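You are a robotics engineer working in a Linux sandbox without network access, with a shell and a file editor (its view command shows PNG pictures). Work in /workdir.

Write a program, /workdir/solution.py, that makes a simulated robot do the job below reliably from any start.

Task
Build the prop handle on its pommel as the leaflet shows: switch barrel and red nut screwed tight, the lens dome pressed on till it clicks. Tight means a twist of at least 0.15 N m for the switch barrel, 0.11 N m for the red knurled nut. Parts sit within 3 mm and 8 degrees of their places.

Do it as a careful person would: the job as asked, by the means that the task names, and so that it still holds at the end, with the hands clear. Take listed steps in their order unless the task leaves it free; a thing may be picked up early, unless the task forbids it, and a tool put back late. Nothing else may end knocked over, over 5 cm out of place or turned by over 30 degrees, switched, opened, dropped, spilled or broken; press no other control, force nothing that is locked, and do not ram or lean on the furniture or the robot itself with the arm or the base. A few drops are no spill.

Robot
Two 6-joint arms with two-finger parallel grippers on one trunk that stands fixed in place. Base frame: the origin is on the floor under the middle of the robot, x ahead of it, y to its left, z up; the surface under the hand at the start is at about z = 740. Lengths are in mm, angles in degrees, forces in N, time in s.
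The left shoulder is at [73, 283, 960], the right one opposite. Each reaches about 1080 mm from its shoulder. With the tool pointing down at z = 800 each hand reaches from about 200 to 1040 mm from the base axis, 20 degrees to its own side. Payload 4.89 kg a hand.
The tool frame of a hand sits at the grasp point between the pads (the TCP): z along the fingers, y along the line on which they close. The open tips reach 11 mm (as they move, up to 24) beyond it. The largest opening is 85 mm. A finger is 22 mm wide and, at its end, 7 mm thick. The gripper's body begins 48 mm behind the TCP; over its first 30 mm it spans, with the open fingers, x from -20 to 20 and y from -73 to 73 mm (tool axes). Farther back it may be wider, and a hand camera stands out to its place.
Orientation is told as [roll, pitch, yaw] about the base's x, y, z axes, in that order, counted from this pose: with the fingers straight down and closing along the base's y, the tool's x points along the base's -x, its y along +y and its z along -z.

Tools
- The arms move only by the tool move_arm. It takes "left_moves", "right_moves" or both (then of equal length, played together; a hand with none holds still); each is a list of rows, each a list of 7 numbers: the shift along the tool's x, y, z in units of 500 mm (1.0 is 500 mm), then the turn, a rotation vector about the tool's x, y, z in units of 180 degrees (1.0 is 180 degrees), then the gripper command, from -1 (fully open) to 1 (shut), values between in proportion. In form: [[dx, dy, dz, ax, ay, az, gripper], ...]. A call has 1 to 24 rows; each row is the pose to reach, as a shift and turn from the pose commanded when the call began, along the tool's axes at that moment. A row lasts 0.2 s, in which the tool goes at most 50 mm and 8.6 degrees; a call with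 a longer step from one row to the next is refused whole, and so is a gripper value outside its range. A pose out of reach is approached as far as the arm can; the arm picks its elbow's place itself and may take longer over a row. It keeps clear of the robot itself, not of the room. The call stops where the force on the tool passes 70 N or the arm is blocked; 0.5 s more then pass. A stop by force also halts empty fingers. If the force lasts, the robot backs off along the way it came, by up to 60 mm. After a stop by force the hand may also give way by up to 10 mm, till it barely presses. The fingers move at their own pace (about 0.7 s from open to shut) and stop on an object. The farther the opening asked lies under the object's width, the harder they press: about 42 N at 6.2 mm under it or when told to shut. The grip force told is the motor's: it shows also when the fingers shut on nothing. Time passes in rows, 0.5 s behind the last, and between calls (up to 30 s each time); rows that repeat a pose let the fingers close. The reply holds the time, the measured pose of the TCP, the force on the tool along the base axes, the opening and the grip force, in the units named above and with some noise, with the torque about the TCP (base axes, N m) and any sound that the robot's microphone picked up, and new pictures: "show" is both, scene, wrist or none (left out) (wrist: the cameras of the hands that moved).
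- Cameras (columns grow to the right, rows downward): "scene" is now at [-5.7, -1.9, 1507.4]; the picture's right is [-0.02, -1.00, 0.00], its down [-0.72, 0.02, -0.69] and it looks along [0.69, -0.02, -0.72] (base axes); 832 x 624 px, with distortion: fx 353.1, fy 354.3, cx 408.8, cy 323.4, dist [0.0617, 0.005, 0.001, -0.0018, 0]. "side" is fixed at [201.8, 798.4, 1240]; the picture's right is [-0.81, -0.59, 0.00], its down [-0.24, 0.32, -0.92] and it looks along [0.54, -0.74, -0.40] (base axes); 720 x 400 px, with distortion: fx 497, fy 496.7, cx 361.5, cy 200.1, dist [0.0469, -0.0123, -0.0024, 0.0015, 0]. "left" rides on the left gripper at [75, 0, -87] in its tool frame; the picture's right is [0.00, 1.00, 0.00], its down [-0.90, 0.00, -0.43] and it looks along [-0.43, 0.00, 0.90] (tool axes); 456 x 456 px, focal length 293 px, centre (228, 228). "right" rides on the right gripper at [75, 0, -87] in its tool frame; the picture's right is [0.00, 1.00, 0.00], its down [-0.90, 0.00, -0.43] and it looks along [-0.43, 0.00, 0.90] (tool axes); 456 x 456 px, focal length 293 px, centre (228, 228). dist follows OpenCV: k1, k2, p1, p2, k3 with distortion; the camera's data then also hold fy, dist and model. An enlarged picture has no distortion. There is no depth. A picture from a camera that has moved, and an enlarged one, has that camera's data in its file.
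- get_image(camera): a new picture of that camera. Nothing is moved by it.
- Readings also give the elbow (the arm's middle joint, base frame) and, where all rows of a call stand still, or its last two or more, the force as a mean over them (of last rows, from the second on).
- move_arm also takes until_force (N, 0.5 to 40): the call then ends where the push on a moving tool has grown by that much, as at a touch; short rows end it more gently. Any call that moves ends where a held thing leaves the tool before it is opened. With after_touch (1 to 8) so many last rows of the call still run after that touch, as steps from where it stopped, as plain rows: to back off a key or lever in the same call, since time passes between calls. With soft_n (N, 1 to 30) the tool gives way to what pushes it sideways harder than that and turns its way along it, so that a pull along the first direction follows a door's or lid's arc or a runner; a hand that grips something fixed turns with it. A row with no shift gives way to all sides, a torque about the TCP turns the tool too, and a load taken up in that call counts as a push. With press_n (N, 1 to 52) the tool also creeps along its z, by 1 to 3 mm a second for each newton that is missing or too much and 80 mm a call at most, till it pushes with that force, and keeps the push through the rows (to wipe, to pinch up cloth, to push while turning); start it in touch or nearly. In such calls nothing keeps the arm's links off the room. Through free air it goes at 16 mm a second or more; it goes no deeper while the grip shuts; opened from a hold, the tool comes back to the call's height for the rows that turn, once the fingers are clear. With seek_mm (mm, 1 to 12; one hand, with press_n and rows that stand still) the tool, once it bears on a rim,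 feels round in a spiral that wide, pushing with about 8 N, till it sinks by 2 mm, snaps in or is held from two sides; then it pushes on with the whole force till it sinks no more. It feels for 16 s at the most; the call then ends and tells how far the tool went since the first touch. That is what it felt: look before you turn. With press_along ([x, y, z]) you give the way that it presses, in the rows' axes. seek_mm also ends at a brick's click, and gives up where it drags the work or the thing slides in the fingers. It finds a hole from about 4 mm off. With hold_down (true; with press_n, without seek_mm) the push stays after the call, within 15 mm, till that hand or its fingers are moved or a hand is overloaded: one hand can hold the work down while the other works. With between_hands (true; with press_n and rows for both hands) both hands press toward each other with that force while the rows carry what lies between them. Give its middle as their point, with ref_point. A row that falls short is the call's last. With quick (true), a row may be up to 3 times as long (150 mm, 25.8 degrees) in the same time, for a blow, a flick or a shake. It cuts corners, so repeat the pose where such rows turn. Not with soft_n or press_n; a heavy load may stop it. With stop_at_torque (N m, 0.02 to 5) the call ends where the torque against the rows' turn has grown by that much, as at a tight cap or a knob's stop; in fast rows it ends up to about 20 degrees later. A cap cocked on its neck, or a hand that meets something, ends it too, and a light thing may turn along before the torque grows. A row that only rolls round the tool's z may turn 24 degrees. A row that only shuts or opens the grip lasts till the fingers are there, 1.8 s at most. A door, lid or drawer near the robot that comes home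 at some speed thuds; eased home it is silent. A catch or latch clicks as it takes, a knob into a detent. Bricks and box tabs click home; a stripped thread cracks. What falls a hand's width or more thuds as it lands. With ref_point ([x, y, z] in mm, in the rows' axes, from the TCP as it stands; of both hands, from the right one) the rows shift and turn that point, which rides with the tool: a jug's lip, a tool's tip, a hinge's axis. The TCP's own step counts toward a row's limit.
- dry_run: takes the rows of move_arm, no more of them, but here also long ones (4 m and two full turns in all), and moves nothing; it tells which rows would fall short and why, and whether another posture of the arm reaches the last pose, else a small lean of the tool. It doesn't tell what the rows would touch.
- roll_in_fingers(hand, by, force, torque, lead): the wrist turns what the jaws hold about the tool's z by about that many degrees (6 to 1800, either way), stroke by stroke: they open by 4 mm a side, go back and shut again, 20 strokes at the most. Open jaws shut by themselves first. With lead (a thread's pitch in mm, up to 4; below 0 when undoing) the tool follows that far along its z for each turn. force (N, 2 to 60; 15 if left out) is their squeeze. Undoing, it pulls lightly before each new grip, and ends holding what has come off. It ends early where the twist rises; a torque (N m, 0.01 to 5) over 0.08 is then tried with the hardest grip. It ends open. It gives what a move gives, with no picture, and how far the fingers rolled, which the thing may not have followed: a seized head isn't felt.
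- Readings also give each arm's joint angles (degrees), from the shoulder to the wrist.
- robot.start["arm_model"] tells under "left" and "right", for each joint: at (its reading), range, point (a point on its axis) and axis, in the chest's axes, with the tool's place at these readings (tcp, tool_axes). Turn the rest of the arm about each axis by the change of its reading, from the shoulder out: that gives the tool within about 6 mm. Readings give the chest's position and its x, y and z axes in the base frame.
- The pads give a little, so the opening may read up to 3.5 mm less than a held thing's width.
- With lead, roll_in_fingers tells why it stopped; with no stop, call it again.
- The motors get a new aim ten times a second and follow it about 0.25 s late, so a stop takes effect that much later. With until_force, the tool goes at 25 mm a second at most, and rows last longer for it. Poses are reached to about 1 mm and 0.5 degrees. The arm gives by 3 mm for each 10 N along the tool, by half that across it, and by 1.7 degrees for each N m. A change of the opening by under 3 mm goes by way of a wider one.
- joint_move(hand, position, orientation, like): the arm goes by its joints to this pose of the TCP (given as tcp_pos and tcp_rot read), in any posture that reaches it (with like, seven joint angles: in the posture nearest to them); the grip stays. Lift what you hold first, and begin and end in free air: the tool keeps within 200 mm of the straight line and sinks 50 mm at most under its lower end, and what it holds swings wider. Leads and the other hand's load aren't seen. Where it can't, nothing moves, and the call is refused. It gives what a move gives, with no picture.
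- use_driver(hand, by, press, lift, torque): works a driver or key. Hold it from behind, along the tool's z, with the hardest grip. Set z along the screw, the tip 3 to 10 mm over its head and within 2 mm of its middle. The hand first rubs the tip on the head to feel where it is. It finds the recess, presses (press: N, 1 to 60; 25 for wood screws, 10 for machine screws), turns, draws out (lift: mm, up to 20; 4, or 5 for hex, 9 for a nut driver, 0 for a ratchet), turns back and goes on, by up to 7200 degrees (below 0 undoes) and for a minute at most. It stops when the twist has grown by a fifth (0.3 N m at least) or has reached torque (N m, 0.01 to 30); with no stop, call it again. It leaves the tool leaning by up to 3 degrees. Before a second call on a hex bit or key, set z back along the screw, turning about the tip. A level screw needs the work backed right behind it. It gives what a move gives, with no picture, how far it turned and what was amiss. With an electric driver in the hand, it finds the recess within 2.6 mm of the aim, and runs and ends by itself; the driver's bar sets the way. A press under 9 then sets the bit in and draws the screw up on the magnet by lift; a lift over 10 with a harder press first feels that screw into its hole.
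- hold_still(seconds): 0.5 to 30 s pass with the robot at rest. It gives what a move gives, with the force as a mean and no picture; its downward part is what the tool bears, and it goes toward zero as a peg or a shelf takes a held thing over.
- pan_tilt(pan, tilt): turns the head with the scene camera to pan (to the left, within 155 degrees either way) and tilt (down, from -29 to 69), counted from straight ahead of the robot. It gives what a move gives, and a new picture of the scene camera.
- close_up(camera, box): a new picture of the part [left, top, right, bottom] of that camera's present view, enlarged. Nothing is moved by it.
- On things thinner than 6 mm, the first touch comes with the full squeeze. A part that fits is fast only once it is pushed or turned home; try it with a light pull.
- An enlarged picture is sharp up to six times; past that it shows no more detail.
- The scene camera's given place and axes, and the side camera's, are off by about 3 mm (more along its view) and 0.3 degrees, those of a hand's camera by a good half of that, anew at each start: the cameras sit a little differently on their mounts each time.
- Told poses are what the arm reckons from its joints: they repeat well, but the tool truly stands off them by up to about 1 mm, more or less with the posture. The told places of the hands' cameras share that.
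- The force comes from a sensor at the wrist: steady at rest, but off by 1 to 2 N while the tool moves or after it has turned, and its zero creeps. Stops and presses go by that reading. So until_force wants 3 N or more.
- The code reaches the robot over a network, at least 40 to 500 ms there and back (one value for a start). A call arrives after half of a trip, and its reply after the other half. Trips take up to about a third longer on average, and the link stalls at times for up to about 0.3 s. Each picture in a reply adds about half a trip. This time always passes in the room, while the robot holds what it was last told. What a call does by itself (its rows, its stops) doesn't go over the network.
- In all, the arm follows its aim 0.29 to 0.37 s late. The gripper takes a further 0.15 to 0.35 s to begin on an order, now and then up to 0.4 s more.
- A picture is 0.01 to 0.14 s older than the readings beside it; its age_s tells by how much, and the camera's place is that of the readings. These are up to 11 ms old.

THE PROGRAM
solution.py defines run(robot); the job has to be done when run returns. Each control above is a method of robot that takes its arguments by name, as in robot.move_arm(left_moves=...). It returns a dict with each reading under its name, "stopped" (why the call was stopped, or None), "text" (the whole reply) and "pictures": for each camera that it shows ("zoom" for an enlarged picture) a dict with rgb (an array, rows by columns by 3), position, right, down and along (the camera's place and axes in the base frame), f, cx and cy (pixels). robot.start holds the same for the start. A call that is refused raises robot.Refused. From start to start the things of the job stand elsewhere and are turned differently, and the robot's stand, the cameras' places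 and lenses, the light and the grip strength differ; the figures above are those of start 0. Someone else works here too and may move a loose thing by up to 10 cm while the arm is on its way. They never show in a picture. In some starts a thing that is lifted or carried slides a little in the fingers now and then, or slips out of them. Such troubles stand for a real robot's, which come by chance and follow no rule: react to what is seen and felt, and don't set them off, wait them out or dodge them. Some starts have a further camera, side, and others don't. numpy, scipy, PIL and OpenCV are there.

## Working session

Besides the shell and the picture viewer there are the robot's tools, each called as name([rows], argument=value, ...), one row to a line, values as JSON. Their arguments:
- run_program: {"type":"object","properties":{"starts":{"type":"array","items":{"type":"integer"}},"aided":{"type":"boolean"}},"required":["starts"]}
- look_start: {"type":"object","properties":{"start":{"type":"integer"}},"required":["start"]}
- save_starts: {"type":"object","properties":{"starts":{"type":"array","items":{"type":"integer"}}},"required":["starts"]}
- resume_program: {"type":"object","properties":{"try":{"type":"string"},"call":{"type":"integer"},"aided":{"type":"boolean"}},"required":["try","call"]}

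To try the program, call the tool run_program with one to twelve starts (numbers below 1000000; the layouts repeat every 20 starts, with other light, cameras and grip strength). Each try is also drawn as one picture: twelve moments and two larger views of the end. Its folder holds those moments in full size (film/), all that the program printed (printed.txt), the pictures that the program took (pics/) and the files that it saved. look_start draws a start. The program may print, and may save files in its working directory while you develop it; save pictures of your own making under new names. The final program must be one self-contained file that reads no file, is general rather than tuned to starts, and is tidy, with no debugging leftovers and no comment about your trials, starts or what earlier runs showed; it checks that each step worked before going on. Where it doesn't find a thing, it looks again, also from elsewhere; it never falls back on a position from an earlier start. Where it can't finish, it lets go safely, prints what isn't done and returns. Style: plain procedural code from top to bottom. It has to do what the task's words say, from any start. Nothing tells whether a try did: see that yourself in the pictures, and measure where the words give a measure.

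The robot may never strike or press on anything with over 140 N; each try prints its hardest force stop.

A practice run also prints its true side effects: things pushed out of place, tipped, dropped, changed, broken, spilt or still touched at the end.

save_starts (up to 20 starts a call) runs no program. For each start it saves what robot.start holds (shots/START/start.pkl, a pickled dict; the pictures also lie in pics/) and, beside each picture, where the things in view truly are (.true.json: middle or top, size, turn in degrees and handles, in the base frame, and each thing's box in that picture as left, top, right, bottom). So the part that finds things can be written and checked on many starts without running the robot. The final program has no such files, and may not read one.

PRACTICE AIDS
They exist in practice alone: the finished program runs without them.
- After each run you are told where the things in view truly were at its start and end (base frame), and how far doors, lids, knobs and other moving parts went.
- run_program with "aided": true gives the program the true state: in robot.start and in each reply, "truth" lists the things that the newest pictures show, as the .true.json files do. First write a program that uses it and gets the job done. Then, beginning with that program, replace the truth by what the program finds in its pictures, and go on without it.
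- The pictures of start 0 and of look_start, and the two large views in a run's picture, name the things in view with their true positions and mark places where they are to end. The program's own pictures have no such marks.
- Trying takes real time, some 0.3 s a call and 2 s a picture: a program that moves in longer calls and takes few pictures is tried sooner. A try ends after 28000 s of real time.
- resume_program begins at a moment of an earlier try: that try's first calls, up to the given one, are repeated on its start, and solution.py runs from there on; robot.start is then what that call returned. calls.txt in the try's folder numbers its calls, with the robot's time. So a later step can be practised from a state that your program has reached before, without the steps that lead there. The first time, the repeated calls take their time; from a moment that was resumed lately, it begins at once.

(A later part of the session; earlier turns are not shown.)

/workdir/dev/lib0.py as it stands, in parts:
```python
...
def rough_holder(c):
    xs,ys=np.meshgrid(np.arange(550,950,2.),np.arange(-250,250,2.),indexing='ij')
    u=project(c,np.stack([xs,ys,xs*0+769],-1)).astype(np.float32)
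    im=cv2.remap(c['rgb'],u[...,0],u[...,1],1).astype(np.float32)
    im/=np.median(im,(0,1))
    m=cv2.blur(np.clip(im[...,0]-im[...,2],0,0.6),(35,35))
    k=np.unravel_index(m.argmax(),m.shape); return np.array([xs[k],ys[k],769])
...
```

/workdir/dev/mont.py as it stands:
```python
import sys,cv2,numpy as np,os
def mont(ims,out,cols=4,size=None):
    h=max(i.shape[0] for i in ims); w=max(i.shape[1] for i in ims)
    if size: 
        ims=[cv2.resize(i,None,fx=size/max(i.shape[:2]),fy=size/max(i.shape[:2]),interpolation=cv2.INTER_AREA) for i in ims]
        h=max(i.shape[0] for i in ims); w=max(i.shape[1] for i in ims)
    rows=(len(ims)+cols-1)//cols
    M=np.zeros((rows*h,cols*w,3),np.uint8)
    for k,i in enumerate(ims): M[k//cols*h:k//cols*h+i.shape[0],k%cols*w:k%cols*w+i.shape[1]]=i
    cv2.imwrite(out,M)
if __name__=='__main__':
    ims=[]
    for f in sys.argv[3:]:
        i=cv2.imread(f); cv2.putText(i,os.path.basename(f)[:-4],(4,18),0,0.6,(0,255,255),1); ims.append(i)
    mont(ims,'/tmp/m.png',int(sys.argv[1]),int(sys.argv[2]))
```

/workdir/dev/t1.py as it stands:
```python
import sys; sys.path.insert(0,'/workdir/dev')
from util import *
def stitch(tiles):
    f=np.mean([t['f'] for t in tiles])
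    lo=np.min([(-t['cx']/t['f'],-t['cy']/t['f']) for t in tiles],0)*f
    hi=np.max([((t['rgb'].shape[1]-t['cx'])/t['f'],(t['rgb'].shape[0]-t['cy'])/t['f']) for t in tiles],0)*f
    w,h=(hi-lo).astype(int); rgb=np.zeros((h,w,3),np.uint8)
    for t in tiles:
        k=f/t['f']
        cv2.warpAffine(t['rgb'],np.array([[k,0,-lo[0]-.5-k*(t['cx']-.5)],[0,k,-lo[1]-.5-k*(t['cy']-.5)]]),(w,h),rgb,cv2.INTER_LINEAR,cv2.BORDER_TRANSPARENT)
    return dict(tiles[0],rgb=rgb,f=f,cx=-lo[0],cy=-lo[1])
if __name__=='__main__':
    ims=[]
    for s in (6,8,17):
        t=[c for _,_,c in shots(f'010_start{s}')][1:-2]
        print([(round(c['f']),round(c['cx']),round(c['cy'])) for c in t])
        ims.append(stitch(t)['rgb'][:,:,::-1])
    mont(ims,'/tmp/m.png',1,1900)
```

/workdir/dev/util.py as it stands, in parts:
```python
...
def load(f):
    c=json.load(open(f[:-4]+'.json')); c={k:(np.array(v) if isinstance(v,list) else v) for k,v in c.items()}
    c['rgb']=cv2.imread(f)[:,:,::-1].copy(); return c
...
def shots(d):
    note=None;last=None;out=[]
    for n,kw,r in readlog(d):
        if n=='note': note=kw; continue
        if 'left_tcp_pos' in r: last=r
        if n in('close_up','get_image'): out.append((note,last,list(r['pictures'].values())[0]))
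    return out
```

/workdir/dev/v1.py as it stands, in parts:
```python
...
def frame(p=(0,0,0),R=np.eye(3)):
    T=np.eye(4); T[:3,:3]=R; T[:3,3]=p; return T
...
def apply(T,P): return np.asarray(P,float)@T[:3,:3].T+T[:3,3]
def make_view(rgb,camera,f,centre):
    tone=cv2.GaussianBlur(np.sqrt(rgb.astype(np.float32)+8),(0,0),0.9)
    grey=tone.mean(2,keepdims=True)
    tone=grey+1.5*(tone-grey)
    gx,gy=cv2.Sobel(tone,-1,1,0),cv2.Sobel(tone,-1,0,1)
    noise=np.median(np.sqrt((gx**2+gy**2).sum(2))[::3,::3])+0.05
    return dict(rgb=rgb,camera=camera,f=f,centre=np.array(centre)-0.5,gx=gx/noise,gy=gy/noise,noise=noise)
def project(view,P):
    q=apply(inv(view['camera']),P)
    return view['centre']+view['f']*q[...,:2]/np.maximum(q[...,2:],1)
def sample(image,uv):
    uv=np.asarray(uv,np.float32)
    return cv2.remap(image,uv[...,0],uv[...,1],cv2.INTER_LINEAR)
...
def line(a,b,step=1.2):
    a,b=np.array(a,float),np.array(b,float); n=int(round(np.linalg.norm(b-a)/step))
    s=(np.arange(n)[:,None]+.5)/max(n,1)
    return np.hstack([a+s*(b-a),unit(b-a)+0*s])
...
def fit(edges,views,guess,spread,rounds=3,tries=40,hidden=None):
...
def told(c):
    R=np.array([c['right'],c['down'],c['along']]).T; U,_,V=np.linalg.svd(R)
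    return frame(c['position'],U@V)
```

View /tmp/m.png

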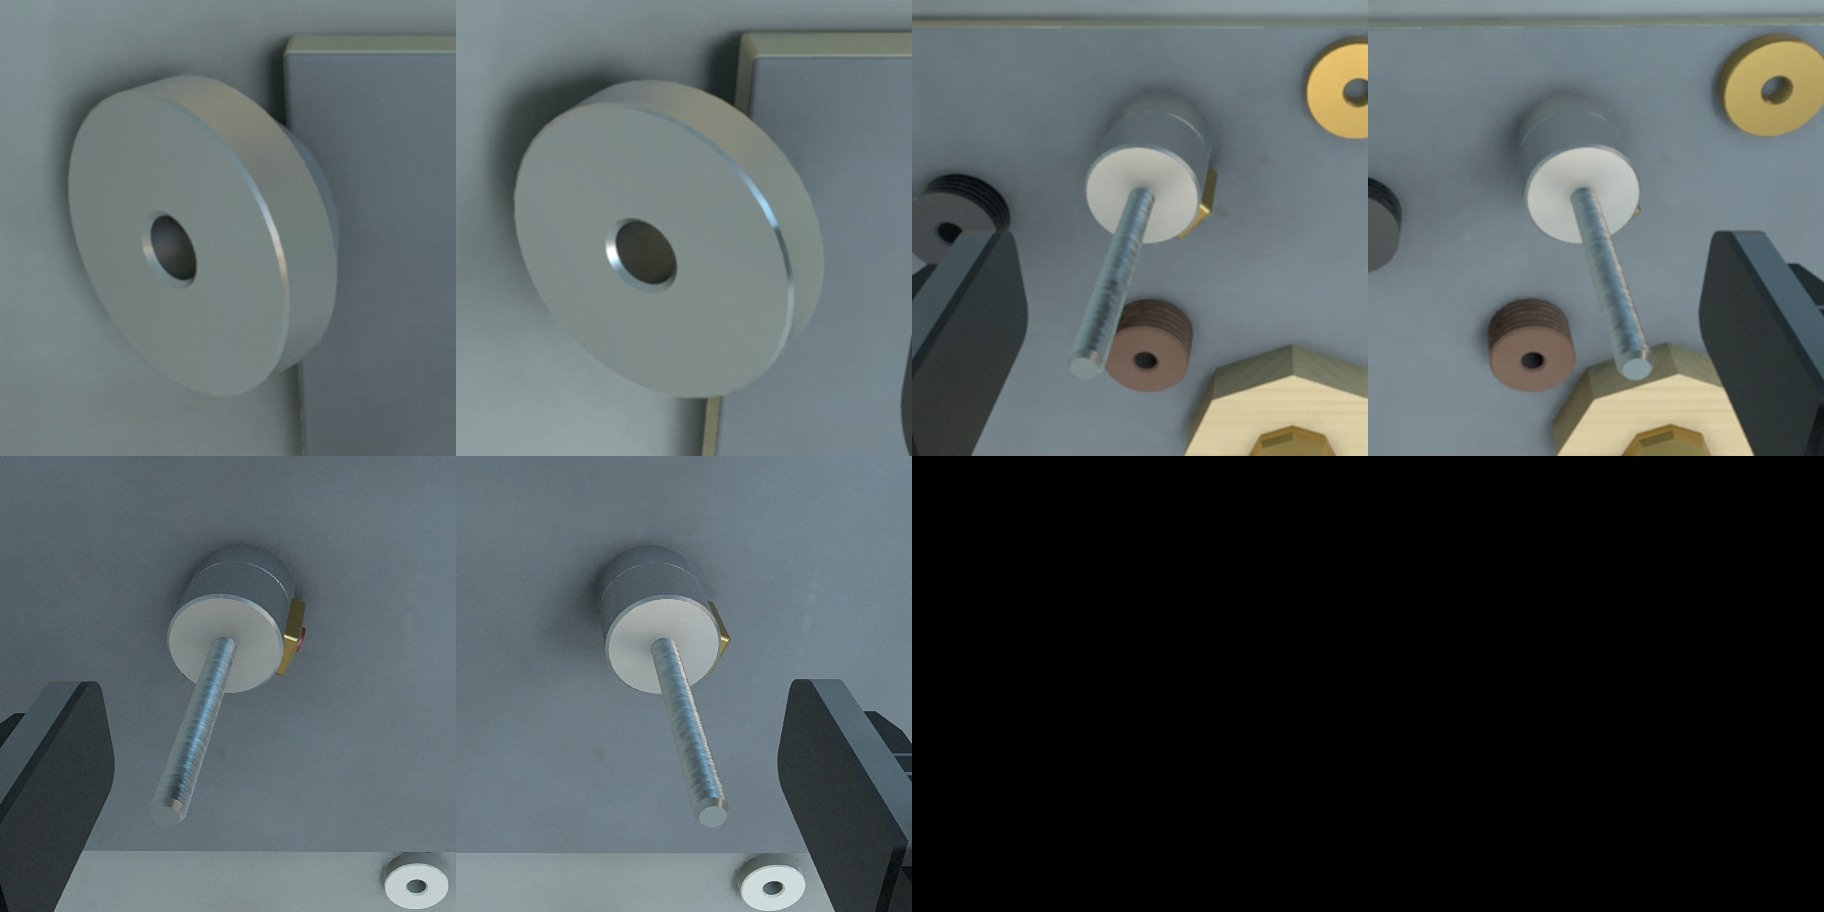

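```bash
cd /workdir && cat > dev/t3.py <<'E'
import sys; sys.path.insert(0,'/workdir/dev')
from util import *
from t1 import stitch
from lib0 import rough_holder
from v1 import *
exec(open('/workdir/dev/lib1.py').read())
def poly(P,step=4): return np.vstack([line(a,b,step) for a,b in zip(P[:-1],P[1:])])
for s in range(20):
    st=pickle.load(open(f'shots/{s}/start.pkl','rb')); print(st['chest position'],st['chest axes'][0],st['head pan, tilt'],st['left_tcp_pos'],st['right_tcp_pos']) if s%4==0 else 0
ims=[]
for s in (0,2,4,6,7,8,9,12,17,19):
    sh=[c for _,_,c in shots(f'010_start{s}')]; c=stitch(sh[1:-2]); H=rough_holder(sh[0])
    H0=np.array([round((H[0]-637)/50)*50+637.5,round((H[1]+2)/50)*50-2,769.4])
    v=make_view(c['rgb'],told(c),c['f'],(c['cx'],c['cy']))
    T,sc=fit(holdm,[v],frame(H0),[8,8,0,0,0,2],rounds=4); v['camera'][:3,3]+=H0-T[:3,3]
    out=[s,H-H0,H0-T[:3,3],round(sc,2)]
    E=poly([(-180,-360,0),(98,-360,0),(98,360,0),(-180,360,0),(-180,-360,0)])
    T,sc=fit(lambda e:E,[v],frame(H0-[0,0,18.4]),[8,8,0,0,0,1],rounds=4); out+=['mat',(T[:3,3]-H0)[:2],round(np.degrees(T[1,0]),1),round(sc,2)]
    E=poly([(300,-627,0),(-238,-627,0),(-238,627,0),(300,627,0)])
    T,sc=fit(lambda e:E,[v],frame(H0-[0,0,29.4]),[8,8,0,0,0,1],rounds=4); out+=['tab',(T[:3,3]-H0)[:2],round(sc,2)]
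    k=np.array([136,0,269])/301.4
    E=poly([(0,-210,0)+k*150,(0,-210,0),(0,210,0),(0,210,0)+k*150])
    T,sc=max([fit(lambda e:E,[v],frame(H0+[170,y,-29.4]),[20,25,0,0,0,4],rounds=5) for y in(-100,-50,0,50,100)],key=lambda a:a[1]); out+=['leaf',(T[:3,3]-H0)[:2],round(np.degrees(T[1,0]),1),round(sc,2)]
    print(*out)
    ys,hs=np.meshgrid(np.arange(230,-230,-.5),np.arange(60,-20,-.5)); P=hs[...,None]*k+ys[...,None]*Y
    ims.append(sample(c['rgb'],project(v,apply(T,P)))[:,:,::-1])
mont(ims,'/tmp/m.png',2)
E
python3 dev/t3.py
```

```text
[-0.1, -0.0, 960.0] [1.0, -0.0002, 0.0] [-1.3, 46.2] [639.2, 339.0, 1081.2] [539.3, -150.4, 1077.2]
[0.1, -0.1, 960.0] [1.0, -0.0002, 0.0] [-5.8, 47.3] [549.6, 109.4, 1009.3] [558.9, -294.4, 1071.7]
[0.1, 0.1, 960.1] [1.0, -0.0002, 0.0] [-0.2, 38.6] [537.3, 160.3, 1038.8] [654.9, -305.0, 1068.2]
[0.0, 0.0, 960.1] [1.0, -0.0002, 0.0] [3.1, 47.6] [525.2, 196.9, 1092.1] [544.5, -237.1, 1106.8]
[-0.1, 0.1, 960.1] [1.0, -0.0002, 0.0] [-6.4, 49.7] [541.1, 147.1, 1070.0] [655.5, -452.9, 1081.2]
0 [ 4.5  6.  -0.4] [-4.28042686 -3.80749952  0.        ] 0.77 mat [-6.04740391  0.35008124] -0.3 0.53 tab [-2.57743151  5.5135106 ] 0.73 leaf [166.2541462   83.65329969] -6.7 0.83
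2 [-1.5  2.  -0.4] [ 2.34065028 -0.36221484  0.        ] 0.85 mat [ 0.92845991 -0.22141154] -0.3 0.81 tab [-1.06279541 -6.71215255] 0.76 leaf [174.03798232  67.81786363] -8.2 0.93
4 [ 2.5  0.  -0.4] [-3.66542233  1.22935263  0.        ] 0.85 mat [1.15268116 1.92767552] -0.0 0.67 tab [-0.57388847 -9.75878162] 0.78 leaf [189.69670411  -1.90652206] 6.2 0.97
6 [-3.5 -4.  -0.4] [2.46467371 4.46728683 0.        ] 0.79 mat [-0.93866796  0.64299935] 0.1 0.45 tab [-3.29207026 -4.82925555] 0.77 leaf [198.15085865 -50.53320361] 8.6 0.85
7 [ 2.5  2.  -0.4] [-1.85624194 -0.75790264  0.        ] 0.72 mat [-6.43249233  3.15099559] -0.6 0.4 tab [-3.67078901  1.4965779 ] 0.74 leaf [200.67688231  95.39726476] -1.5 0.88
8 [-7.5  8.  -0.4] [ 5.3749064  -6.63811394  0.        ] 0.8 mat [0.96922516 0.13345493] 0.0 0.64 tab [-1.07548197 -4.51800969] 0.73 leaf [183.19907005  -4.5228064 ] 8.1 0.91
9 [ 4.5  0.  -0.4] [-5.80395849  1.39179984  0.        ] 0.76 mat [-8.80887629 -0.84090502] -0.4 0.49 tab [-3.93533887  5.46510421] 0.7 leaf [203.32359432 -26.09559134] 8.2 0.85
12 [ 6.5 -4.  -0.4] [-6.20426523  5.50464471  0.        ] 0.69 mat [-7.40209098  2.59716834] -0.1 0.39 tab [-5.03976552 -1.75875323] 0.9 leaf [194.86370518 -90.04522389] -8.2 0.91
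17 [ 2.5 -4.  -0.4] [-1.99453283  5.48903086  0.        ] 0.81 mat [ 0.7371331  -0.94906281] 0.2 0.59 tab [-1.85484267  0.97361384] 0.71 leaf [171.73278834  25.71018576] -6.2 0.92
19 [12.5  2.  -0.4] [-12.39658889  -0.47991055   0.        ] 0.58 mat [4.19312433 3.97473708] 0.2 0.42 tab [-6.12289543  0.5940527 ] 0.74 leaf [163.42075564   4.47230342] 0.2 0.94
```

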